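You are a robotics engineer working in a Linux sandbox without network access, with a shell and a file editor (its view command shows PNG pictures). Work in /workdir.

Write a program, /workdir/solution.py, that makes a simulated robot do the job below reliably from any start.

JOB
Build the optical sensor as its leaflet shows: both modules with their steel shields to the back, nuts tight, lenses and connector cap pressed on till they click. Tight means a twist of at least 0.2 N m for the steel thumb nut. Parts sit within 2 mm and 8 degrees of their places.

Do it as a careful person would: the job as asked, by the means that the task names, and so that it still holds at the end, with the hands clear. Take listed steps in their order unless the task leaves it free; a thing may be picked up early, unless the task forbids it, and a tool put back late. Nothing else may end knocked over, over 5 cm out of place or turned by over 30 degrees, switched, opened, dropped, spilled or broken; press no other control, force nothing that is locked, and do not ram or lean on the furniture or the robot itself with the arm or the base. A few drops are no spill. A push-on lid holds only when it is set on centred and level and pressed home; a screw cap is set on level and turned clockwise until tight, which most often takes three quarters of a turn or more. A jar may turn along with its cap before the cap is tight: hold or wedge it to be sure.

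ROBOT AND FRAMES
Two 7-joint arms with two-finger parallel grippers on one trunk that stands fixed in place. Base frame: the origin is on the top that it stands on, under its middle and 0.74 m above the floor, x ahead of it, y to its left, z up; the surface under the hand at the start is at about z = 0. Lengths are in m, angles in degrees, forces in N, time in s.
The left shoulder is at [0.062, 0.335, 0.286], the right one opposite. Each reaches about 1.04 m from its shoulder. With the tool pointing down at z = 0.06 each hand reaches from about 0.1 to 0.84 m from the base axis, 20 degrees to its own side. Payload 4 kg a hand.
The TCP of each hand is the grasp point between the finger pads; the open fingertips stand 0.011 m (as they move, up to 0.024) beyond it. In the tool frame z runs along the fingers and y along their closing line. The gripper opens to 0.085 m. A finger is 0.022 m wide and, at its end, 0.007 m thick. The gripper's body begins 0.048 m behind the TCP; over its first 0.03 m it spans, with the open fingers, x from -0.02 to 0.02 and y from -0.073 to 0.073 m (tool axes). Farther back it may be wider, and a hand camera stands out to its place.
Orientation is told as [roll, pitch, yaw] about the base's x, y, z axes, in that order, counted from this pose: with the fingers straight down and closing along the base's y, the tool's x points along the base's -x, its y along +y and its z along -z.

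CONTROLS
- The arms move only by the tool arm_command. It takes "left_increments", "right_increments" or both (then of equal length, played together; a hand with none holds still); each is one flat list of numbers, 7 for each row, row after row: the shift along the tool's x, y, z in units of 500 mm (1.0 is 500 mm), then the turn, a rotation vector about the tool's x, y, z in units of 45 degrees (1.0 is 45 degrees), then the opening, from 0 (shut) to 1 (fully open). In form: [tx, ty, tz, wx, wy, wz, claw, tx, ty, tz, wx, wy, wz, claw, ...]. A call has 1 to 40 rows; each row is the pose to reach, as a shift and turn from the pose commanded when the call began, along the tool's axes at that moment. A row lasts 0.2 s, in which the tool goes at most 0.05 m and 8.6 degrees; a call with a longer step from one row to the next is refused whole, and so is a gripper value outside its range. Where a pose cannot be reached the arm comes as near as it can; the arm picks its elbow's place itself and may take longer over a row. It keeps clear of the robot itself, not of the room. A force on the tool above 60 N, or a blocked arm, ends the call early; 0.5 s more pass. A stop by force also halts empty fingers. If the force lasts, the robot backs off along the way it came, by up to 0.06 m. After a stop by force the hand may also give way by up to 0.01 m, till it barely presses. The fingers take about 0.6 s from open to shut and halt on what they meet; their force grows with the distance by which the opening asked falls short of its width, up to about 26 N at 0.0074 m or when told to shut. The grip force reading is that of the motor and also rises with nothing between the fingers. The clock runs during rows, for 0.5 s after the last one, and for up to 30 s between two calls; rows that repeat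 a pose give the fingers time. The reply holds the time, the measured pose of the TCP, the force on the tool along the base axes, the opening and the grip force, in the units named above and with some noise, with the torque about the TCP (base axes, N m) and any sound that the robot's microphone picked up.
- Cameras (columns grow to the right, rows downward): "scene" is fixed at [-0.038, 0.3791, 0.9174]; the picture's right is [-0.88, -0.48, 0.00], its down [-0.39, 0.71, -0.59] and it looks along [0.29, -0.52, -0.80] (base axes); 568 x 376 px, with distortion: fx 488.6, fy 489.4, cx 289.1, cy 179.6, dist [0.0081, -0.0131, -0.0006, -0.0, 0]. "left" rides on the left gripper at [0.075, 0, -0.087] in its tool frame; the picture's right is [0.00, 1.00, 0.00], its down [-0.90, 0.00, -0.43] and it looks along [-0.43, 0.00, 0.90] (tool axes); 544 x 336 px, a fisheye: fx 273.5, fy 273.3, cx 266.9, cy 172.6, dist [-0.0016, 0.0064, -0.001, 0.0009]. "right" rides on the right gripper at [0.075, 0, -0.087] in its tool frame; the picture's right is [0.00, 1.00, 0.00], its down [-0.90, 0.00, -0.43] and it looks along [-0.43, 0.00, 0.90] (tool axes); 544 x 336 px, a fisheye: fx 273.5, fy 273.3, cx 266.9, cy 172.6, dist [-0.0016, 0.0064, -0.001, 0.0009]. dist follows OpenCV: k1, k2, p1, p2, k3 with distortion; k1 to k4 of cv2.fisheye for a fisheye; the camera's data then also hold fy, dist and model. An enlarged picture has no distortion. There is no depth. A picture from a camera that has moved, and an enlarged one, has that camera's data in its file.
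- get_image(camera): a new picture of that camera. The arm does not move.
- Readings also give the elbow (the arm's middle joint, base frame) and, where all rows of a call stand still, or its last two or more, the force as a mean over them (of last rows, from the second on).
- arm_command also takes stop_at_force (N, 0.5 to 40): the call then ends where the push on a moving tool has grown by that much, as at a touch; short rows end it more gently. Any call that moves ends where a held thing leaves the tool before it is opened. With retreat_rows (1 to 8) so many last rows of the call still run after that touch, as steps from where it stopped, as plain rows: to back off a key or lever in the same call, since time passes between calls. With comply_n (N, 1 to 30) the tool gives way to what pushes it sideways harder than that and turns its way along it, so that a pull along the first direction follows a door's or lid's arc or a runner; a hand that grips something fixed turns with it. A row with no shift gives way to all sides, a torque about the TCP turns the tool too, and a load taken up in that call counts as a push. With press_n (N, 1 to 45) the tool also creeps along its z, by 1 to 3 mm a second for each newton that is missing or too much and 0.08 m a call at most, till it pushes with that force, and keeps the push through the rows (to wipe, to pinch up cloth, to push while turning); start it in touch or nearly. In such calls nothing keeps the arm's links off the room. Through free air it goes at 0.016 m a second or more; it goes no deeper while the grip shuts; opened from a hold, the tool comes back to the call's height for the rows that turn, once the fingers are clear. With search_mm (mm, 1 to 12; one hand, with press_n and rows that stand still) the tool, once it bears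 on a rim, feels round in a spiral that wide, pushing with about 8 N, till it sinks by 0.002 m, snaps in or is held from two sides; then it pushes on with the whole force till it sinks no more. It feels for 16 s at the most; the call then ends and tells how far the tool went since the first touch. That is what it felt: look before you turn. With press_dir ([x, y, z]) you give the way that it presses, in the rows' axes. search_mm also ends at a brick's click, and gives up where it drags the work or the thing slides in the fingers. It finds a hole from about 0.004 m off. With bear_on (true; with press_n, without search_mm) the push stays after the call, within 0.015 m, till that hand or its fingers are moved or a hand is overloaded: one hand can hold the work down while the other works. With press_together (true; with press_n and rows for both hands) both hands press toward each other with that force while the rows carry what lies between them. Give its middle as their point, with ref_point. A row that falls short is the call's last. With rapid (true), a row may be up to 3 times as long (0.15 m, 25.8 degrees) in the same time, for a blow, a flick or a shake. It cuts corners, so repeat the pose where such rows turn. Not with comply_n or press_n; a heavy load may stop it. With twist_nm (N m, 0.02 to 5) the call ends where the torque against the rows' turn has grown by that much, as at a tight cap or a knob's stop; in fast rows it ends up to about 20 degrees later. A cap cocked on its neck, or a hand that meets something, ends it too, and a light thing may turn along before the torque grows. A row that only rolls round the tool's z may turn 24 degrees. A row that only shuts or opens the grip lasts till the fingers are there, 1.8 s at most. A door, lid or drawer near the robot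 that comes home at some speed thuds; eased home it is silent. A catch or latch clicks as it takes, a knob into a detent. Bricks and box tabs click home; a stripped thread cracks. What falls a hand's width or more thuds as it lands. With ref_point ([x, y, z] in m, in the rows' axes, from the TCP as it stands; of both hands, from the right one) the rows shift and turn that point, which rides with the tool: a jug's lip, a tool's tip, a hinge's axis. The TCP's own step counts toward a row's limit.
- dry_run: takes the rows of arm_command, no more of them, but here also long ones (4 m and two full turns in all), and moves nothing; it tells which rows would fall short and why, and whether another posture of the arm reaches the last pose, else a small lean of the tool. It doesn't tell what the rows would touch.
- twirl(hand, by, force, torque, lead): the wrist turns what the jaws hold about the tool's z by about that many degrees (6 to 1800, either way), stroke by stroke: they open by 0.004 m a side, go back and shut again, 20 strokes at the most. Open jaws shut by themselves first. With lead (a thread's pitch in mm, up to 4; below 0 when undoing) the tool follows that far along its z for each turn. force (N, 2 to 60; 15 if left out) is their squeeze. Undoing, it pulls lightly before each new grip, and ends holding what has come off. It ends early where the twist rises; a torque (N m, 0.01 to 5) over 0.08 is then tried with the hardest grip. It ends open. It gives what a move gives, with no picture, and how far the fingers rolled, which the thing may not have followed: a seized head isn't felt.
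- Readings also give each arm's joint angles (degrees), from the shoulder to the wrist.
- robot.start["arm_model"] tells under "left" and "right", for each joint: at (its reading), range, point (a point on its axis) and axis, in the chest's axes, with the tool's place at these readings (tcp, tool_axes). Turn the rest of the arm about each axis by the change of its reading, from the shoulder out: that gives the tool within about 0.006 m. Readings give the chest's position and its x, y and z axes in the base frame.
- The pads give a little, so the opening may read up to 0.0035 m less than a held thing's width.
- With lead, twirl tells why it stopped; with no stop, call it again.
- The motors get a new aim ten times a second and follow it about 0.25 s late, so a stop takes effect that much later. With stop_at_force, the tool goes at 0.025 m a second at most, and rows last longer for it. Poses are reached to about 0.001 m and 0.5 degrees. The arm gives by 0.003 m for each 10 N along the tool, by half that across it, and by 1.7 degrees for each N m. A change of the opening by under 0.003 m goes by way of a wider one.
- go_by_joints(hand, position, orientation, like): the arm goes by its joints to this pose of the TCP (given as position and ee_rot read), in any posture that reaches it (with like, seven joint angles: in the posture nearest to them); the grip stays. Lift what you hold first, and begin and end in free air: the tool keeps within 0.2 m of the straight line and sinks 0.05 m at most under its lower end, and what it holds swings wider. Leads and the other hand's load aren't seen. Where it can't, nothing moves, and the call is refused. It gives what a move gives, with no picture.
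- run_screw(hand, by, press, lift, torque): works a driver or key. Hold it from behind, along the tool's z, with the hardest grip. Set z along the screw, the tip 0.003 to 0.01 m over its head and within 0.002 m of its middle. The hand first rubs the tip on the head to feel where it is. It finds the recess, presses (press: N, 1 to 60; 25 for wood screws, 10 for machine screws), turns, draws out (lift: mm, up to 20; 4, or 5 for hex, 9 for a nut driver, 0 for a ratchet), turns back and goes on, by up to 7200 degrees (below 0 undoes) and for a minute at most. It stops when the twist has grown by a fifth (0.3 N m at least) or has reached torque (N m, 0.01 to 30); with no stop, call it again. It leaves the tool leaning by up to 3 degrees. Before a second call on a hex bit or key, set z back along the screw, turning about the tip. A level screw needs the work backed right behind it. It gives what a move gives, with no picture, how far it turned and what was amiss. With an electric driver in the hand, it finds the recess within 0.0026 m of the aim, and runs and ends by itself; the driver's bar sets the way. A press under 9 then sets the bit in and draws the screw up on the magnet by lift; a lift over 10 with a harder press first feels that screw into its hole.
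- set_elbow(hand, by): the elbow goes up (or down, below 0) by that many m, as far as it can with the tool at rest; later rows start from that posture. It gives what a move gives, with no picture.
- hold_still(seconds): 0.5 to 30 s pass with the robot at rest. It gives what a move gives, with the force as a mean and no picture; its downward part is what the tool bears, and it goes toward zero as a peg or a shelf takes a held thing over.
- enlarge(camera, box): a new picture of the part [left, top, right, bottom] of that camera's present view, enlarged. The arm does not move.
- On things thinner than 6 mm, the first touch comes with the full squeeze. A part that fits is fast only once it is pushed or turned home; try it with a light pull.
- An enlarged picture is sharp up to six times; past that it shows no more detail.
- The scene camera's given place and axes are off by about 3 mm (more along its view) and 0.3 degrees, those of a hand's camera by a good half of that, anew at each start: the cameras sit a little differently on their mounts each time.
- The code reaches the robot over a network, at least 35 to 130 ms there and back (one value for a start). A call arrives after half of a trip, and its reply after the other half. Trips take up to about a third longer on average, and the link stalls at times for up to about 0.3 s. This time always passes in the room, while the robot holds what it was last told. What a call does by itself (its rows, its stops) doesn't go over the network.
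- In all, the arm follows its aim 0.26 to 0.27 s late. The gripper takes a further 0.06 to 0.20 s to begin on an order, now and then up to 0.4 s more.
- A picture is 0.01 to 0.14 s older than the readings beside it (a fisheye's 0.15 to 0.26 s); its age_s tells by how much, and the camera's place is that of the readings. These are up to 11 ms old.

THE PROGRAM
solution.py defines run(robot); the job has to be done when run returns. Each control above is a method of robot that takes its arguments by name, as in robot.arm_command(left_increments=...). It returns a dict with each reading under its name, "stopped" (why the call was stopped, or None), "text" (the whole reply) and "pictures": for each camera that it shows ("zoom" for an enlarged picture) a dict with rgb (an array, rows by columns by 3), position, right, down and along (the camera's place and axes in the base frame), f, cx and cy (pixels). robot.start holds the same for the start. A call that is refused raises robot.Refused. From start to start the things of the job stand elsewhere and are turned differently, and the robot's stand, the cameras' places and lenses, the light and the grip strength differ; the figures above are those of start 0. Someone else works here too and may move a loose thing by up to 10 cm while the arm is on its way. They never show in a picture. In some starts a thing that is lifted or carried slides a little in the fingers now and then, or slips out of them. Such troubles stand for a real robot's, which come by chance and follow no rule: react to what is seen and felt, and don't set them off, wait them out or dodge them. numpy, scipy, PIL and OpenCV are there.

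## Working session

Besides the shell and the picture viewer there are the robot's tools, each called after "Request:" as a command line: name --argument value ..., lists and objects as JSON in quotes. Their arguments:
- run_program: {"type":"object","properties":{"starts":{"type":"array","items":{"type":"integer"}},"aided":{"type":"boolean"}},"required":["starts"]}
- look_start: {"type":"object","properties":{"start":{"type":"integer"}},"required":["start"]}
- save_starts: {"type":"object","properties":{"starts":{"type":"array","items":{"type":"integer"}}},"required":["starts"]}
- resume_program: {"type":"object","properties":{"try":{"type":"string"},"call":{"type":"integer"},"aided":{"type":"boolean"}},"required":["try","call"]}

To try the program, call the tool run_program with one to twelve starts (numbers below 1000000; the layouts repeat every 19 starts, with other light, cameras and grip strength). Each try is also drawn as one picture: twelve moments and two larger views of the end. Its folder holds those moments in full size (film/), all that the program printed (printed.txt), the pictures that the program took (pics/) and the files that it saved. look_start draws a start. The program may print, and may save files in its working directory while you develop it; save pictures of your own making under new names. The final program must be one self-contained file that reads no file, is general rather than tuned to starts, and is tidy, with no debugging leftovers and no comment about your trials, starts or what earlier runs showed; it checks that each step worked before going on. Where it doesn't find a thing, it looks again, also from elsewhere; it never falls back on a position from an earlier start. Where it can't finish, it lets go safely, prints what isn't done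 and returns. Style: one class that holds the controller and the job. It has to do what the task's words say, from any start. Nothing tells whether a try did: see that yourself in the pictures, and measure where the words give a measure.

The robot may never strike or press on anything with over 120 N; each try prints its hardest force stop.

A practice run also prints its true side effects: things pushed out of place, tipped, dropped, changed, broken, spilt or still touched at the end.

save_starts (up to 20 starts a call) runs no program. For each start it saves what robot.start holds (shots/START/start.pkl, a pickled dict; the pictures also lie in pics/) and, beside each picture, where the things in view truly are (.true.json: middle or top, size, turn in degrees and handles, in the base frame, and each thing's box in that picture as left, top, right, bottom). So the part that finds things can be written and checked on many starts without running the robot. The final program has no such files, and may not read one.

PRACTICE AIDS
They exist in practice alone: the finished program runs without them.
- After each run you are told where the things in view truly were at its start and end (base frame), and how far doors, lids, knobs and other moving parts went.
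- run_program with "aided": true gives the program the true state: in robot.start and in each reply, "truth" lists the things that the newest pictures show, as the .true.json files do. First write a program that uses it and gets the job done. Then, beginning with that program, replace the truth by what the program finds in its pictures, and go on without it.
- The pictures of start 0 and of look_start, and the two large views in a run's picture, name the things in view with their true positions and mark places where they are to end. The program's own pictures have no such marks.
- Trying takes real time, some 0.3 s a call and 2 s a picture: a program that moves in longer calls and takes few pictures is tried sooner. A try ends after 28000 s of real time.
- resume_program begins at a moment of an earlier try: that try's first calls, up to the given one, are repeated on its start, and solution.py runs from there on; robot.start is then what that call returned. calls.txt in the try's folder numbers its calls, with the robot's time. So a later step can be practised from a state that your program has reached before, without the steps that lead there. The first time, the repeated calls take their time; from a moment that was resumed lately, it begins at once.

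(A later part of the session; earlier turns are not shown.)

```bash
cd /workdir; cat tools/mk.sh; cat src/c_arm.py
```

```text
cd /workdir; cat src/a_head.py src/b_parts.py src/c_arm.py src/d_job.py > out/final.py
if [ "$1" = final ]; then cp out/final.py solution.py; else cat out/final.py dev/log.py $1 > solution.py; fi
python3 -m pyflakes out/final.py 2>/dev/null; python3 -c "import ast;ast.parse(open('/workdir/solution.py').read())"; date


# ---------------------------------------------------------------- arms

SIDE = {"left": 1, "right": -1}
JOINT_SIGNS = {"left": np.array([-1, 1, 1, 1, 1, 1, 1]), "right": np.array([1, 1, -1, 1, -1, 1, -1])}
UPPER_ARM, FOREARM, HAND_LENGTH = 0.4208, 0.3143, 0.3095
FULL_OPENING = 0.085
CARRY = 0.07  # what the hand moves over the table keeps this high
CLEARANCE = 0.003
PLAY = 0.009  # the fingers open this much wider than a part where room is scarce
WIDE_PLAY = 0.016
DOWN = turn("y", 180)
CAMERA = shift(0.075, 0, -0.087) @ turn("y", -25.5) @ turn("z", 90)
PALM = np.array([(0, 0, -70, 40), (0, 0, -110, 45), (0, 0, -160, 47), (0, 0, -220, 47), (0, 0, -280, 47),
                 (-48, 0, -105, 26), (60, 25, -165, 25), (60, -25, -165, 25), (80, 0, -95, 26)]) * MM


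def shoulder(hand):
    return shift(0.06, 0.33 * SIDE[hand], 0.286)


def arm_frames(hand, angles):
    """Poses of the shoulder, the elbow, the wrist and the tool."""
    a = angles
    elbow = shoulder(hand) @ turn("z", a[0]) @ turn("y", a[1]) @ turn("z", a[2]) @ shift(z=UPPER_ARM)
    wrist = elbow @ turn("y", a[3]) @ turn("z", a[4]) @ shift(z=FOREARM)
    tool = wrist @ turn("y", a[5]) @ turn("z", a[6] + 180) @ shift(z=HAND_LENGTH)
    return shoulder(hand), elbow, wrist, tool


def arm_angles(hand, tool):
    """Joint angles that reach a pose with the elbow straight up; None if it is out of reach."""
    x, y, z = (tool @ shift(z=-HAND_LENGTH))[:3, 3] - shoulder(hand)[:3, 3]
    reach = np.linalg.norm([x, y, z])
    if not 0.255 < reach < 0.72:
        return None
    heading = np.degrees(np.arctan2(y, x))
    bend = np.degrees(np.arccos((reach ** 2 - UPPER_ARM ** 2 - FOREARM ** 2) / (2 * UPPER_ARM * FOREARM)))
    lean = np.degrees(np.arccos(z / reach)
                      - np.arccos((UPPER_ARM ** 2 + reach ** 2 - FOREARM ** 2) / (2 * UPPER_ARM * reach)))
    rest = turn("y", -lean - bend) @ turn("z", -heading) @ tool @ turn("z", 180)
    angles = np.degrees([np.arctan2(rest[1, 2], rest[0, 2]), np.arccos(np.clip(rest[2, 2], -1, 1)),
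                         np.arctan2(rest[2, 1], -rest[2, 0])])
    if abs(heading) > 120 or abs(angles[0]) > 80 or not 8 < angles[1] < 114.5 or abs(angles[2]) > 168:
        return None
    return np.r_[heading, lean, 0, bend, angles]


def parked(hand, heading=10, lean=8):
    """A posture high over the table, from which the hand's camera overlooks it."""
    return np.array([-heading * SIDE[hand], lean, 0, 55 - lean, 0, 114, 0], float)


def fingertip(opening):
    """How far the fingertips stand beyond the TCP."""
    return np.sqrt(0.0575 ** 2 - (min(opening, FULL_OPENING) / 2 - 0.0055) ** 2) - 0.0332


def hand_balls(opening):
    """Balls (x, y, z, radius) that cover the hand, in the tool frame."""
    half, tip = opening / 2 / MM, fingertip(opening) / MM
    finger = np.array([(6, half + 4.5, tip - 5, 6), (-6, half + 4.5, tip - 5, 6), (0, half + 8, tip - 18, 11),
                       (0, half + 11, tip - 35, 13), (0, half + 19, tip - 55, 16), (0, 50, -60, 18)]) * MM
    return np.r_[finger, finger * (1, -1, 1, 1), PALM]


def fine_hand(opening, margin=0.4):
    """The hand's balls, with points for the fingertips that count as clear at a margin (mm) from a solid."""
    half, tip, balls = opening / 2 / MM, fingertip(opening) / MM, hand_balls(opening)
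    points = [(x, side * (half + y), tip - z, margin - CLEARANCE / MM)
              for x in np.linspace(-11, 11, 5) for side in (1, -1)
              for y, z in ((0, 0), (7, 0), (0, 7), (8, 7), (0, 14), (9, 14), (0, 22), (10, 22))]
    return np.r_[np.array(points) * MM, balls[balls[:, 3] > 0.012]]


def moved(pose, balls):
    return np.c_[apply(pose, balls[:, :3]), balls[:, 3]]


def arm_balls(hand, angles, carried):
    """Balls that cover an arm from its upper arm on, with those that it carries."""
    start, elbow, wrist, tool = arm_frames(hand, angles)
    centres = np.r_[np.linspace(start[:3, 3], elbow[:3, 3], 7)[3:-1], np.linspace(elbow[:3, 3], wrist[:3, 3], 6)]
    return np.r_[np.c_[centres, np.full(len(centres), 0.055)], moved(tool, carried)]


TABLE = solid(shift(), box(-2000, 2000, -2000, 2000, -100, 0))
STAND = [solid(shift(), box(0, 0, 0, 0, -50, 10), 0.058), solid(shift(), box(-40, 55, -10, 10, 40, 110), 0.022),
         solid(shift(0, 0, 0.05) @ turn("y", -20), box(0, 0, 0, 0, 0, 1000), 0.03),
         solid(shift(), box(-100, -100, 0, 0, 280, 1000), 0.06),
         *(solid(shoulder(hand), box(0, 0, 0, 0, -286, 40), 0.055) for hand in SIDE)]


def parked_solids(hand):
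    _, elbow, wrist, tool = arm_frames(hand, parked(hand))
    return [solid(elbow, box(0, 0, 0, 0, -420, 0), 0.065), solid(wrist, box(0, 0, 0, 0, -315, 0), 0.065),
            solid(tool, box(0, 60, 0, 0, -310, -25), 0.06)]


def usual_stops(hand, start, goal):
    """Postures that may serve on the way between two others: over either of them, and at headings between."""
    stops = [arm_angles(hand, shift(z=rise) @ arm_frames(hand, end)[3])
             for end in (start, goal) for rise in (0.03, 0.1, 0.2)]
    for heading, reach, height in itertools.product(np.linspace(start[0], goal[0], 5), (0.3, 0.41, 0.52, 0.62),
                                                    (0.125, 0.2, 0.34)):
        angles = arm_angles(hand, shoulder(hand) @ turn("z", heading) @ shift(reach, 0, height - 0.286)
                            @ turn("z", 180) @ DOWN)
        if angles is not None:
            stops += [np.r_[angles[:6], roll] for roll in np.linspace(start[6], goal[6], 3)]
    return stops


def side_steps(hand, start, goal):
    """Postures all round two others, by which the arm can leave or enter a cramped corner."""
    steps = itertools.product((start, goal), (-0.04, 0, 0.06, 0.15), (-0.05, 0, 0.05), (0, 0.06))
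    stops = [arm_angles(hand, shift(*step) @ arm_frames(hand, end)[3]) for end, *step in steps]
    return [np.r_[angles[:6], roll] for angles in stops if angles is not None
            for roll in (angles[6], start[6], goal[6])]


def shortest_way(stops, clear):
    """The quickest way from the first of some postures to the second, by steps that are clear; or None."""
    steps = np.abs(stops[:, None] - stops)
    cost = 25 + steps.max(2) + 0.3 * steps[..., :6].sum(2)
    checked = set()
    for _ in range(1500):
        before = dijkstra(cost, indices=0, return_predecessors=True)[1]
        way = [1]
        while before[way[0]] >= 0:
            way.insert(0, before[way[0]])
        if len(way) == 1:
            break
        for a, b in zip(way, way[1:]):
            if (a, b) not in checked and not clear(stops[a], stops[b]):
                cost[a, b] = cost[b, a] = 0
                break
            checked.add((a, b))
        else:
            return stops[way[1:]]
    return None


def part_balls(part):
    """Balls that cover a part, in its own frame."""
    low, high = part.bounds.min(0), part.bounds.max(0)
    radius = max(0.6 * high[2], 0.009)
    lines = [np.linspace(a + min(0.7 * radius, (b - a) / 2), b - min(0.7 * radius, (b - a) / 2),
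                         int(np.ceil((b - a) / radius / 1.5))) for a, b in zip(low[:2], high[:2])]
    return np.array([(x, y, radius, radius) for x in lines[0] for y in lines[1]])


# ---------------------------------------------------------------- holds
# A hold is the tool's pose in a part's frame.

PAD = np.array([(x, 0, -z) for z in range(1, 35, 2) for x in range(-10, 11, 2)]) * MM
PLACES = np.array([(x, 0, z) for x in np.linspace(-1, 1, 15) for z in np.linspace(-1, 1, 15)])
CLOSINGS = {"x": [turn("z", 90), turn("z", 270)], "y": [shift(), turn("z", 180)], "z": [turn("x", 90), turn("x", 270)],
            "o": [turn("z", yaw) for yaw in range(0, 360, 15)]}
STEEPEST = 60


def grasp(part, yaw):
    """The hold from above in which a part is set in, and the part's width between the fingers."""
    width = np.ptp(part.bounds, axis=0)[0 if yaw % 180 == 90 and not part.round else 1]
    return flat(0, 0, part.tips + fingertip(width), yaw) @ DOWN, width


def lean_of(tool):
    return 180 - tilt_of(tool)


def backed(tool, rise):
    """A tool's pose drawn up along its pads."""
    way = (0, 0, 1) - tool[:3, 1] * tool[2, 1]
    return shift(*way * rise / max(way[2], 0.5)) @ tool


def way_in(part, pose, hold):
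    """The tool's poses on its way to a hold: over the part, just clear of it, and at it."""
    near = backed(pose @ hold, 0.03)
    return shift(z=max(CARRY - 0.03 - lowest(part, pose), 0)) @ near, near, pose @ hold


def pinches(part, pose):
    """The holds on a part in any pose, in groups that differ only in place: (holds, width, how poor each grip is)."""
    for corners, axes in part.handles:
        for axis, closing in ((axis, closing) for axis in axes for closing in CLOSINGS[axis]):
            half = np.ptp(corners, axis=0) / 2
            half = np.r_[4 * MM, half[1:]] if axis == "o" else np.abs(half @ closing[:3, :3])
            grid = PLACES * (half + 6 * MM)
            for pitch in (turn("y", angle) for angle in range(0, 360, 15)):
                if lean_of(pose @ closing @ pitch) > STEEPEST or 2 * half[1] + PLAY > FULL_OPENING:
                    continue
                pads = apply(pitch, PAD) + grid[:, None]
                touch = np.all(np.abs(pads) <= half, 2)
                area = 4 * touch.sum(1)
                lever = np.linalg.norm(np.sum(pads * touch[..., None], 1), axis=1) * 4 / np.maximum(area, 1)
                good = (area > 25) & ~touch[:, -11:].any(1)
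                holds = [shift(*corners.mean(0)) @ closing @ shift(*place) @ pitch @ shift(z=-fingertip(2 * half[1]))
                         for place in grid[good]]
                if holds:
                    yield np.array(holds), 2 * half[1], 1500 / area[good] + 0.6 * lever[good] / MM


def heights(pose, holds, balls):
    """For each of a group of holds, how high the lowest of the hand's balls stays over the table."""
    balls = moved(pose @ holds[0], balls)
    return (balls[:, 2] - balls[:, 3]).min() + (holds[:, :3, 3] - holds[0, :3, 3]) @ pose[2, :3]


def stances(part, holds, width):
    """For each of a group of holds, the most upright pose in which the hand can set the part on the table."""
    upright = turn("x", 180 * (part.reversible and holds[0, 2, 2] > 0))
    tool = upright @ holds[0]
    lean = lean_of(tool)
    axis = np.cross(tool[:3, 2] + 1e-6 * tool[:3, 0], (0, 0, -1))
    poses = [on_table(part, twist(np.r_[0, 0, 0, axis / np.linalg.norm(axis) * np.radians(lean - left)]) @ upright)
             for left in np.linspace(min(lean, STEEPEST), 0, 13)]
    clear = np.array([heights(pose, holds, fine_hand(width + PLAY, -4)) > CLEARANCE for pose in poses])
    clear[-1] = True
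    return np.array(poses)[clear.argmax(0)]


def room_round(pose, holds, width, solids):
    """For each of a group of holds, how near the hand comes to the solids as it takes the part."""
    tool = pose @ holds[0]
    balls = np.vstack([moved(tool, fine_hand(width))]
                      + [moved(backed(tool, rise), fine_hand(width + PLAY)) for rise in (0, 0.008, 0.018, 0.03)])
    shifts = np.c_[(holds[:, :3, 3] - holds[0, :3, 3]) @ pose[:3, :3].T, np.zeros(len(holds))]
    return gaps((balls + shifts[:, None]).reshape(-1, 4), solids).reshape(len(holds), -1).min(1)


def best_pinches(part, pose, solids):
    """The best hold from each direction by which a part can be taken and set down no worse than it lies,
    each as (cost, hold, width, the pose in which it is set down)."""
    def tilts(poses):
        return np.minimum(tilt_of(poses), 180 - tilt_of(poses)) if part.reversible else tilt_of(poses)

    own = [solid(shift(), block) for block in part.blocks]
    for holds, width, costs in pinches(part, pose):
        ends = stances(part, holds, width)
        costs += tilts(ends) + (lean_of(pose @ holds) ** 2 + lean_of(ends @ holds) ** 2) / 100
        usable = (heights(pose, holds, fine_hand(width)) > CLEARANCE) & (tilts(ends) < tilts(pose) + 15)
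        if usable.any():
            holds, ends, costs = holds[usable], ends[usable], costs[usable]
            room = room_round(pose, holds, width, solids)
            costs += np.where(room > CLEARANCE, 5 * np.maximum(6 - room / MM, 0), np.inf)
            best = np.argmin(costs)
            if np.isfinite(costs[best]) and gaps(moved(holds[best], PALM), own).min() > 0:
                yield costs[best], holds[best], width, ends[best]
```

```bash
cd /workdir; sed -n 1,520p src/d_job.py
```

```text
# ---------------------------------------------------------------- the job

GOOD_FIT = 0.62
GOOD_STEEL_FIT = 0.76  # bare steel has no colour, so stray edges pass for it more easily
TRIES = 9
MIDDLE = np.array([0.33, 0])
OVERLOOKS = ((10, 8), (28, -8), (18, 22))
WIDE_LOOKS = ((0.5, 0.05, 0.3), (0.25, 0.28, 0.33))
CLOSE_LOOKS = tuple((x, y, 0.19) for x in (0.11, 0.39) for y in (0.42, 0.13, -0.15)) + ((0.15, -0.36, 0.17),)
LARGE_PARTS = ("base", "hood", "gasket", "board")
SLIDING = np.array([0.004, 0.001, 0.002, 0.01, 0.1, 0.01])
SEATED = np.array([0.0015, 0.0015, 1e-5, 1e-5, 1e-5, 0.01])
PITCH = 1 * MM
NUT_TORQUES = (0.3, 0.3, 0.3, 0.3, 0.25, 0.22, 0.2)


class SensorBuilder:
    """Builds the sensor with one hand at a time, while the other is parked high up.

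    A step that goes wrong raises RuntimeError; the part is then looked for and the step tried again.
    """

    def __init__(self, robot):
        self.robot = robot
        self.reading = robot.start
        self.heard = ""
        self.hand = "left"
        self.aim = self.tool()
        self.opening = FULL_OPENING
        self.mounts = {}
        self.room = list(STAND)
        self.places = {}
        self.lost = set()
        self.examined = set()
        self.built = ["base"]
        self.held = None
        self.grip = None
        self.chance = np.random.default_rng(0)

    # ------------------------------------------------------------ readings and moves

    def call(self, control, **arguments):
        reply = getattr(self.robot, control)(**arguments)
        if "left_position" in reply:
            self.reading = reply
        self.heard += f" {reply.get('heard') or ''}"
        return reply

    def tool(self):
        pose = shift(*self.reading[self.hand + "_position"])
        pose[:3, :3] = Rotation.from_euler("xyz", self.reading[self.hand + "_ee_rot"], degrees=True).as_matrix()
        return pose @ DOWN

    def angles(self, hand):
        return np.array(self.reading[hand + "_joint angles"]) * JOINT_SIGNS[hand]

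    def width(self):
        return self.reading[self.hand + "_gripper_width"]

    def move(self, pose, pace=0.02, **stops):
        """Goes straight to a pose, by pace (m) a row; tells whether something stopped it."""
        step = between(self.aim, pose)
        count = int(np.clip(np.ceil(max(np.linalg.norm(step[:3]) / pace, np.linalg.norm(step[3:]) / pace / 5)), 1, 40))
        scaled = np.r_[step[:3] / 0.5, np.degrees(step[3:]) / 45]
        rows = [np.r_[scaled * (k + 1) / count, self.opening / FULL_OPENING] for k in range(count)]
        stopped = self.call("arm_command", **{self.hand + "_increments": np.ravel(rows).tolist()}, **stops)["stopped"]
        if stopped:
            done = between(self.aim, self.tool())[:3] @ step[:3] / max(step[:3] @ step[:3], 1e-9)
            pose = self.aim @ twist(step * np.clip(done, 0, 1))
        self.aim = pose
        self.check_hold()
        return bool(stopped)

    def feel(self, pose, pace, force):
        """Goes gently to a pose; tells whether the hand met something on the way, twice over."""
        return all(self.move(pose, pace, stop_at_force=force) for _ in range(2))

    def set_opening(self, opening):
        self.opening = min(opening, FULL_OPENING)
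        self.move(self.aim)

    def check_hold(self):
        if self.held and (self.width() < 1.5 * MM or "left the tool" in (self.reading["stopped"] or "")):
            raise RuntimeError(f"the {self.let_go()} has left the fingers")

    def let_go(self):
        """Takes note that the held part is free, somewhere under the hand; gives its name."""
        name, pose, self.held = self.held, self.tool() @ self.grip, None
        self.places[name] = flat(*pose[:2, 3], 0, yaw_of(pose))
        self.lost.add(name)
        return name

    def swing(self, angles):
        """Goes to a posture by the joints or, where that is refused, in short straight moves along the same way."""
        start, pose = self.angles(self.hand), arm_frames(self.hand, angles)[3]
        try:
            stopped = self.call("go_by_joints", hand=self.hand, position=pose[:3, 3].tolist(),
                                orientation=Rotation.from_matrix((pose @ DOWN)[:3, :3]).as_euler("xyz", True).tolist(),
                                like=(angles * JOINT_SIGNS[self.hand]).tolist())["stopped"]
        except self.robot.Refused:
            stops = np.linspace(start, angles, 2 + int(np.abs(angles - start).max() / 15))[1:]
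            stopped = any(self.move(arm_frames(self.hand, stop)[3]) for stop in stops)
        short = stopped or np.linalg.norm(between(self.tool(), pose)[:3]) > 5 * MM
        self.aim = self.tool() if short else pose
        self.check_hold()
        if short:
            raise RuntimeError(f"the arm didn't get there: {self.reading['stopped']}")

    def travel(self, angles):
        """Goes to a posture by a way that is clear of all that is known."""
        way = None if angles is None else self.route(self.angles(self.hand), angles)
        if way is None:
            raise RuntimeError("the arm has no clear way")
        for stop in way:
            self.swing(stop)

    def park(self):
        self.travel(parked(self.hand))
        self.set_opening(0)

    def use(self, hand):
        if hand != self.hand:
            self.park()
            self.hand = hand
            self.aim = arm_frames(hand, parked(hand))[3]

    # ------------------------------------------------------------ clear ways

    def surroundings(self, hand):
        return self.room + parked_solids("left" if hand == "right" else "right")

    def obstacles(self, hand, *left_out):
        return self.surroundings(hand) + [solid(pose, THINGS[name].bounds) for name, pose in self.places.items()
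                                          if name not in left_out]

    def blocks(self, *left_out):
        """Solids that fit the things on the table closely, also the parts that are built together."""
        poses = {**self.places, **{name: self.seat(name) for name in self.built}}
        return [solid(pose, block) for name, pose in poses.items() if name not in left_out
                for block in THINGS[name].blocks]

    def carried(self):
        if not self.held:
            return hand_balls(self.opening)
        return np.r_[hand_balls(self.width()), moved(self.grip, part_balls(PARTS[self.held]))]

    def route(self, start, goal):
        """The postures that lead soonest from one posture to another, clear of all that is known; or None."""
        hand, carried, solids = self.hand, self.carried(), self.obstacles(self.hand, self.held) + [TABLE]

        def gap(postures):
            return gaps(np.vstack([arm_balls(hand, angles, carried) for angles in postures]), solids).min()

        def clear(a, b):
            postures = np.linspace(a, b, 3 + int(np.abs(b - a)[:6].max() / 1.5 + abs(b[6] - a[6]) / 10))
            track = np.array([arm_frames(hand, angles)[3][:3, 3] for angles in postures])
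            bulge = np.linalg.norm(track - np.linspace(track[0], track[-1], len(track)), axis=1).max()
            return (bulge < 0.15 and track[:, 2].min() > min(track[[0, -1], 2]) - 0.005
                    and gap(postures) > min(2 * CLEARANCE, gap([a, b]) - MM))

        if clear(start, goal):
            return [goal]
        stops = [start, goal]
        for more in (usual_stops, side_steps):
            stops += [stop for stop in more(hand, start, goal) if stop is not None and gap([stop]) > 3 * CLEARANCE]
            way = shortest_way(np.array(stops), clear)
            if way is not None:
                return way
        return None

    def approach(self, hand, tools, balls, solids):
        """The first posture of a hand that can go through some poses clear of the solids, or None."""
        postures = [arm_angles(hand, tool) for tool in tools]
        if any(angles is None for angles in postures) or np.ptp(postures, axis=0)[6] > 90:
            return None
        clear = gaps(np.vstack([arm_balls(hand, angles, balls) for angles in postures]), solids).min() > CLEARANCE
        return postures[0] if clear else None

    def stands(self, hand, point, ahead, rolls):
        """Clear postures with the open hand over a point, with the wrist as near to some angles as may be."""
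        solids, balls = self.obstacles(hand), hand_balls(FULL_OPENING) + (0, 0, 0, 2 * CLEARANCE)
        postures = [self.approach(hand, [flat(*point, yaw) @ DOWN @ shift(ahead)], balls, solids)
                    for yaw in range(0, 360, 15)]
        postures = [angles for angles in postures if angles is not None]
        return [min(postures, key=lambda angles: abs(angles[6] - roll)) for roll in rolls if postures]

    # ------------------------------------------------------------ looking

    def look(self, points, hand=None):
        """An enlarged picture of the region round some points."""
        hand = hand or self.hand
        lens = self.robot.start["pictures"][hand]
        tool = self.tool() if hand == self.hand else arm_frames(hand, self.angles(hand))[3]
        local = apply(np.linalg.inv(tool @ CAMERA), points)
        aside = np.linalg.norm(local[:, :2], axis=1, keepdims=True) + 1e-9
        pixels = local[:, :2] / aside * np.arctan2(aside, local[:, 2:]) * lens["f"] + (lens["cx"], lens["cy"])
        size = np.array(lens["rgb"].shape[1::-1])
        middle = np.clip((pixels.min(0) + pixels.max(0)) / 2, 45, size - 45)
        half = np.maximum(np.ptp(pixels, axis=0) / 2, 45)
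        corners = np.clip([middle - half, middle + half], 0, size)
        picture = self.call("enlarge", camera=hand, box=corners.astype(int).ravel().tolist())["pictures"]["zoom"]
        pose = shift(*picture["position"])
        pose[:3, :3] = Rotation.from_matrix(np.c_[picture["right"], picture["down"], picture["along"]]).as_matrix()
        own = self.carried() if hand == self.hand else hand_balls(0)
        return {"pose": pose @ self.mounts.get(hand, shift()), "f": picture["f"],
                "least": 0.6, "slack": (0.8 if hand in self.mounts else 1.5) * MM,
                "centre": np.array([picture["cx"], picture["cy"]]), "maps": colour_maps(picture["rgb"]),
                "balls": moved(tool, np.delete(own, np.argmax(own[:, 0] * (own[:, 2] < -0.09)), 0))}

    def look_at(self, pose, corners, margin=0.012):
        self.call("hold_still", seconds=0.5)
        low, high = (corners.min(0) - margin) / MM, (corners.max(0) + margin) / MM
        return self.look(apply(pose, box(low[0], high[0], low[1], high[1], *corners[[0, -1], 2] / MM)))

    def overlook(self, regions, ahead):
        """Pictures of regions (x, y to the camera's own side, radius) of the table, from both hands."""
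        return [self.look(disc(0, 0, radius / MM, 0) + (x + ahead, y * SIDE[hand], 0), hand)
                for hand in SIDE for x, y, radius in regions]

    def sightings(self, view, name, known):
        """Where a picture shows a part, clear of the things known, each time as (score, name, pose)."""
        solids = STAND + [solid(pose, THINGS[other].bounds) for other, pose in known.items() if other != "rest"]

        def possible(point):
            ray = np.linspace(point, view["pose"][:3, 3], 100)
            return (-0.1 < point[0] < 0.68 and abs(point[1]) < 0.72 and in_sight(view, ray[:1])[0]
                    and gaps(np.c_[ray, np.full(100, 0.003)], solids).min() > 0)

        if name == "base":
            top = PARTS[next(top for top in ("hood", "gasket", "base") if top in self.built)]
            starts = [(0, pose @ turn("z", yaw) @ np.linalg.inv(top.seat))
                      for pose in guesses(view, top, top.seat[2, 3], possible) for yaw in range(0, 360, top.alike)]
        else:
            starts = [(0.1 * rank, pose) for rank, level in enumerate(PARTS[name].levels)
                      for pose in guesses(view, PARTS[name], level, possible)]
        marks = stack_marks(self.built) if name == "base" else PARTS[name].marks
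        reaches = (12, 8, 5, 3, 1.5, 1) if name in LARGE_PARTS else (5, 4, 2.5, 1.5, 1)
        fits = [(doubt, *fit([view], marks, pose, LYING, reaches)) for doubt, pose in starts]
        return [(score - doubt, name, pose) for doubt, pose, score in fits if score > GOOD_FIT]

    def recognise(self, views, names, known):
        """Adds to the things known those parts that the pictures show best."""
        seen = [sighting for view in views for name in names if name not in known
                for sighting in self.sightings(view, name, known)]
        for _, name, pose in sorted(seen, key=lambda sighting: -sighting[0]):
            solids = [solid(place, THINGS[other].bounds) for other, place in known.items()]
            if name not in known and gaps(np.array([[*pose[:3, 3], 0.005]]), solids)[0] > 0:
                known[name] = pose

    def find_room(self, views):
        """Finds the leaflet, behind which the hands have no business, and the wall on the right."""
        fits = [fit([view], FIGURE.marks, pose) for view in views for pose in guesses(view, FIGURE, 0)]
        pose, score = max(fits, key=lambda found: found[1], default=(None, 0))
        if score > GOOD_FIT:
            wall = wall_foot(self.look(disc(350, -600, 280, 0), "right"))
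            self.places["leaflet"] = pose @ FACE
            self.room += [solid(pose, box(-2000, 2000, 190, 500, 0, 2000)),
                          solid(shift(y=wall), box(-2000, 2000, -500, 0, 0, 2000), 0.02)]

    def survey(self, wanted):
        """Looks over the table with both hands, from one posture after another, till the wanted things show.

        Gives the things that it sees and the closer pictures. A part that has fallen or lies askew isn't noted.
        """
        loose = ["base"] + [name for name in PARTS if name not in self.built]
        wide, close = [], []
        self.park()
        for count, posture in enumerate(OVERLOOKS):
            if count:
                self.stand(*posture)
            self.call("hold_still", seconds=0.5)
            wide += self.overlook(WIDE_LOOKS, 0.06 * count)
            close += self.overlook(CLOSE_LOOKS, 0.06 * count)
            if "leaflet" not in self.places:
                self.find_room(wide + close)
            seen = {name: pose for name, pose in self.places.items() if name == "leaflet"}
            self.recognise(wide + close, [name for name in loose if name in LARGE_PARTS], seen)
            known = {**{name: pose for name, pose in self.places.items() if name == "base"}, **seen}
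            if "base" in known:
                self.recognise(close, [name for name in loose if name not in LARGE_PARTS], known)
            if all(name in (seen if name == "base" else known) for name in wanted):
                break
        if count:
            self.stand(*OVERLOOKS[0])
        for name, pose in known.items():
            if name == "base" or name not in self.lost | self.examined:
                self.note(name, pose)
        missing = [name for name in wanted if name not in self.places]
        if missing:
            raise RuntimeError("not found: " + ", ".join(missing))
        return known, close

    def stand(self, heading, lean):
        """Brings both arms to a posture high over the table."""
        for self.hand in SIDE:
            self.aim = self.tool()
            self.swing(parked(self.hand, heading, lean))
            self.set_opening(0)

    def note(self, name, pose):
        self.places[name] = pose
        self.lost.discard(name)
        self.examined.discard(name)
        if name == "gasket" and abs(pose[2, 3] - PARTS[name].levels[0]) < 0.01 * MM:
            self.places["rest"] = shift(z=-pose[2, 3]) @ pose

    def spot(self, name, margin=0.02):
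        """Measures a part anew from close by; gives how far it lies from where it was thought to be."""
        part, before = PARTS[name], self.places[name]
        view = self.look_at(before, part.bounds, margin)
        if name == "base":
            view.update(least=0.3, slack=1.5 * MM)
        pose, score = fit([view], stack_marks(self.built) if name == "base" else part.marks, before)
        if score < 0.8:
            others = {other: place for other, place in self.places.items() if other != name}
            score, _, pose = max([(score, name, pose)] + self.sightings(view, name, others), key=lambda s: s[0])
        if score < GOOD_FIT:
            self.lost.add(name)
            raise RuntimeError(f"the {name} isn't where it was")
        self.note(name, turned_like(part, pose, before))
        return apart(part, pose, before)

    def calibrate(self):
        """Finds how the hand's camera really sits, from pictures of the base taken from several sides and heights."""
        stands = self.stands(self.hand, apply(self.places["base"], (0.015, 0, 0.09)), -0.015, (-105, 0, 105))
        if self.hand in self.mounts or not stands:
            return
        self.set_opening(FULL_OPENING)
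        views = []
        for angles in stands:
            self.travel(angles)
            if not views and self.spot("base") > 0.03:
                raise RuntimeError("the base has moved")
            views.append(self.look_at(self.places["base"], PARTS["base"].bounds))
            self.move(shift(z=0.1) @ self.aim, 0.04)
            views.append(self.look_at(self.places["base"], PARTS["base"].bounds))
        mount, self.places["base"], score = fit_mount(views, stack_marks(self.built), self.places["base"])
        if score < GOOD_FIT:
            raise RuntimeError("the pictures of the base don't agree")
        self.mounts[self.hand] = mount

    # ------------------------------------------------------------ parts that have fallen or been moved

    def known_marks(self, left_out):
        """The outlines of the things whose places are known, each with its thing's pose."""
        marks = [(THINGS[name].all_round[0], pose) for name, pose in self.places.items()
                 if name not in (left_out, "base")]
        return marks + [(mark, self.places["base"]) for mark in stack_marks(self.built)]

    def look_round(self, point, size):
        """Pictures from four sides of the table round a point, wide enough for a part of some size near it."""
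        height = 0.11 + size
        self.rise(height)
        ways = [(hand, self.stands(hand, (*point + share * (MIDDLE - point), height), 0.015, (-135, -45, 45, 135)))
                for share in (0, 0.2) for hand in SIDE]
        hand, stands = max(ways, key=lambda way: (min(len({angles[6] for angles in way[1]}), 3),
                                                  way[0] in self.mounts, way[0] == self.hand))
        views = []
        if stands:
            self.use(hand)
            self.calibrate()
            self.set_opening(FULL_OPENING)
        for angles in sorted(stands, key=lambda angles: -angles[6] * np.sign(self.angles(hand)[6])):
            if self.route(self.angles(hand), angles) is not None:
                self.travel(angles)
                self.call("hold_still", seconds=0.5)
                view = self.look(disc(*point / MM, size / MM + 55, 0, 40))
                views.append(dict(view, slack=max(view["slack"], MM)))
        return views

    def examine(self, name, point, again=True):
        """Looks closely for a part near a point, in any attitude; tells whether it is there."""
        part, seat = PARTS[name], self.seat(name)
        views = self.look_round(point, np.abs(part.bounds).max())
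        if len(views) < 2:
            return False
        starts = rough_poses(views, part, point, self.known_marks(name))
        starts += [pose for view in views
                   for pose in guesses(view, part, 0, lambda spot: np.linalg.norm(spot[:2] - point) < 0.08)]
        if np.linalg.norm(seat[:2, 3] - point) < 0.06:
            starts += [seat @ shift(x * MM, y * MM, z * MM) for x in (-8, 0, 8) for y in (-8, 0, 8) for z in (0, 5)]
        solids = [block for block in self.blocks(name) if not encloses([block], part, seat)]
        pose, score = locate(views, part, starts, [] if name in LARGE_PARTS else solids)
        if score < (GOOD_STEEL_FIT if part.colour == "steel" else GOOD_FIT):
            return False
        if again and np.linalg.norm(pose[:2, 3] - point) > 0.055:
            return self.examine(name, pose[:2, 3], again=False)
        if lowest(part, pose) < (2 if self.hand in self.mounts else 8) * MM:
            pose = shift(z=-lowest(part, pose)) @ pose
        level = levelled(part, pose)
        on_base = gaps(np.array([[*pose[:3, 3], MM]]), [solid(self.places["base"], PARTS["base"].bounds)])[0] < 0
        self.note(name, pose if level is None or on_base else level)
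        self.examined.add(name)
        return True

    def find(self, name):
        """Looks for a part where it was last, then wherever the table shows it or its colour, then all round."""
        last = self.places[name][:2, 3]
        if self.examine(name, last):
            return
        known, views = self.survey([name])
        marks, tried = self.known_marks(name), []
        sighted = [pose[:2, 3] for other, pose in known.items() if other == name]
        stains = [point[:2] for view in views for point in traces(view, PARTS[name], marks)]
        ring = list(last + disc(0, 0, 110, 0)[::6, :2])
        for point in sighted + sorted(stains, key=lambda point: np.linalg.norm(point - last)) + ring:
            if len(tried) < 14 and all(np.linalg.norm(point - other) > 0.045 for other in tried):
                tried.append(point)
                if self.examine(name, point):
                    return
        raise RuntimeError(f"the {name} isn't to be found")

    # ------------------------------------------------------------ planning

    def seat(self, name):
        return self.places["base"] @ PARTS[name].seat

    def over_seat(self, name):
        """A part's pose squared up to its seat, if it lies level in it or right over it; else None."""
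        pose, seat = self.places[name], self.seat(name)
        seat[2, 3] = max(seat[2, 3], pose[2, 3])
        if apart(PARTS[name], pose, seat) > 3.5 * MM:
            return None
        seat[:2, 3] = pose[:2, 3]
        return seat

    def settings(self, hand, name):
        """The ways in which a hand can set a part in, each as (rank, hold, width, posture over the seat)."""
        part, seat, solids = PARTS[name], self.seat(name), self.obstacles(hand, name, "base")
        ways = []
        for rank, yaw in enumerate(part.turns):
            hold, width = grasp(part, yaw)
            angles = self.approach(hand, way_in(part, seat, hold), hand_balls(width + PLAY), solids)
            if angles is not None:
                ways.append((rank // 2, hold, width, angles))
        if "nut" in name:
            sweep = np.vstack([moved(seat @ grasp(part, yaw)[0], hand_balls(0.04)) for yaw in part.turns])
            clear = gaps(sweep, solids).min() > CLEARANCE
            ways = [(2 * (hand == "right"), *way[1:]) for way in ways if clear and 0 < way[3][6] < 100]
        return ways

    def all_settings(self, name):
        return [(hand, *way) for hand in SIDE for way in self.settings(hand, name)]

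    def best_plan(self, name, pose, settings):
        """The quickest way to take a part from a pose to its seat, as (hand, part's pose, hold, width), or None."""
        part, plans, solids = PARTS[name], [], {hand: self.obstacles(hand, name) for hand in SIDE}
        yaws = range(0, 360, max(part.alike, 30)) if levelled(part, pose) is not None else ()
        for (hand, rank, hold, width, end), yaw in itertools.product(settings, yaws):
            turned = pose @ turn("z", yaw)
            start = self.approach(hand, way_in(part, turned, hold), hand_balls(width + WIDE_PLAY), solids[hand])
            if start is not None:
                time = np.abs(start - self.angles(hand)).max() + 1.5 * np.abs(end - start).max()
                time += 200 * rank + 150 * (hand != self.hand) + 400 * (hand not in self.mounts)
                plans.append((time, (hand, turned, hold, width)))
        return min(plans, key=lambda plan: plan[0], default=(0, None))[1]

    def free_spots(self, name, near):
        """Poses on the table with room round them for a part, those near a point and with much room first."""
        part, balls = PARTS[name], part_balls(PARTS[name])
        spots = [flat(x, y, 0, yaw) for x in np.arange(0.14, 0.5, 0.02) for y in np.arange(-0.3, 0.31, 0.02)
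                 for yaw in range(0, part.alike, 30)]
        room = gaps(np.vstack([moved(spot, balls) for spot in spots]), self.obstacles(self.hand, name))
        room = room.reshape(len(spots), -1).min(1)
        cost = np.linalg.norm(np.array(spots)[:, :2, 3] - near[:2], axis=1) - 6 * np.minimum(room, 0.045)
        return [spots[k] for k in np.argsort(cost) if room[k] > 0.015]

    def takings(self, name):
        """The ways to take a part however it lies, best first, each as (cost, hand, posture, hold, width, stance).

        A little chance in the costs keeps a hold that has failed from being chosen every time.
        """
        part, pose, blocks, ways = PARTS[name], self.places[name], self.blocks(name), []
        for (cost, hold, width, stance), hand in itertools.product(best_pinches(part, pose, blocks), SIDE):
            solids = self.surroundings(hand) + blocks
            start = self.approach(hand, way_in(part, pose, hold), fine_hand(width + PLAY), solids)
            if start is not None:
                extra = 8 * (hand != self.hand) + self.chance.uniform(0, 8)
                ways.append((cost + extra, hand, start, hold, width, stance))
        return sorted(ways, key=lambda way: way[0])

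    def ferry_plan(self, name, takings, spots, serves=lambda spot: True):
        """A way to bring a part to the first of some spots that serves, as (hand, hold, width, pose there), or None."""
        part, solids = PARTS[name], {hand: self.obstacles(hand, name) for hand in SIDE}
        yaws = range(0, 360, max(part.alike, 45))
        for group, spot in itertools.product((takings[:6], takings[6:24], takings[24:60]), spots):
            ways = []
            for (cost, hand, start, hold, width, stance), yaw in itertools.product(group, yaws):
                pose = spot @ turn("z", yaw) @ stance
                end = self.approach(hand, way_in(part, pose, hold), hand_balls(width + PLAY), solids[hand])
                if end is not None:
                    ways.append((cost + 0.05 * np.abs(end - start).max(), (hand, hold, width, pose)))
            if ways and serves(spot):
                return min(ways, key=lambda way: way[0])[1]
        return None

    def awkward_parts(self, base):
        """How many loose parts would have to be moved first with the base in a pose; many if one barely goes in."""
        before, count = self.places["base"], 0
        for name in (name for name in PARTS if name not in self.built):
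            settings = []
            for error in (0, 0.008, -0.005):
                self.places["base"] = shift(x=error) @ base
                settings.append(self.all_settings(name))
            count += 20 if not all(settings) else self.best_plan(name, self.places[name], settings[0]) is None
        self.places["base"] = before
        return count

    def base_plan(self):
        """A way to bring the bare base to where the hands can serve it better, or None if it stands well."""
        now = self.awkward_parts(self.places["base"])
        if now < 2:
            return None
        takings = self.takings("base")
        spots = self.free_spots("base", MIDDLE)[:200]
        spots = [spot for spot in spots if self.ferry_plan("base", takings, [spot])][:24]
        counts = [self.awkward_parts(spot) for spot in spots]
        better = [spots[k] for k in np.argsort(counts, kind="stable") if counts[k] <= now - 2]
```

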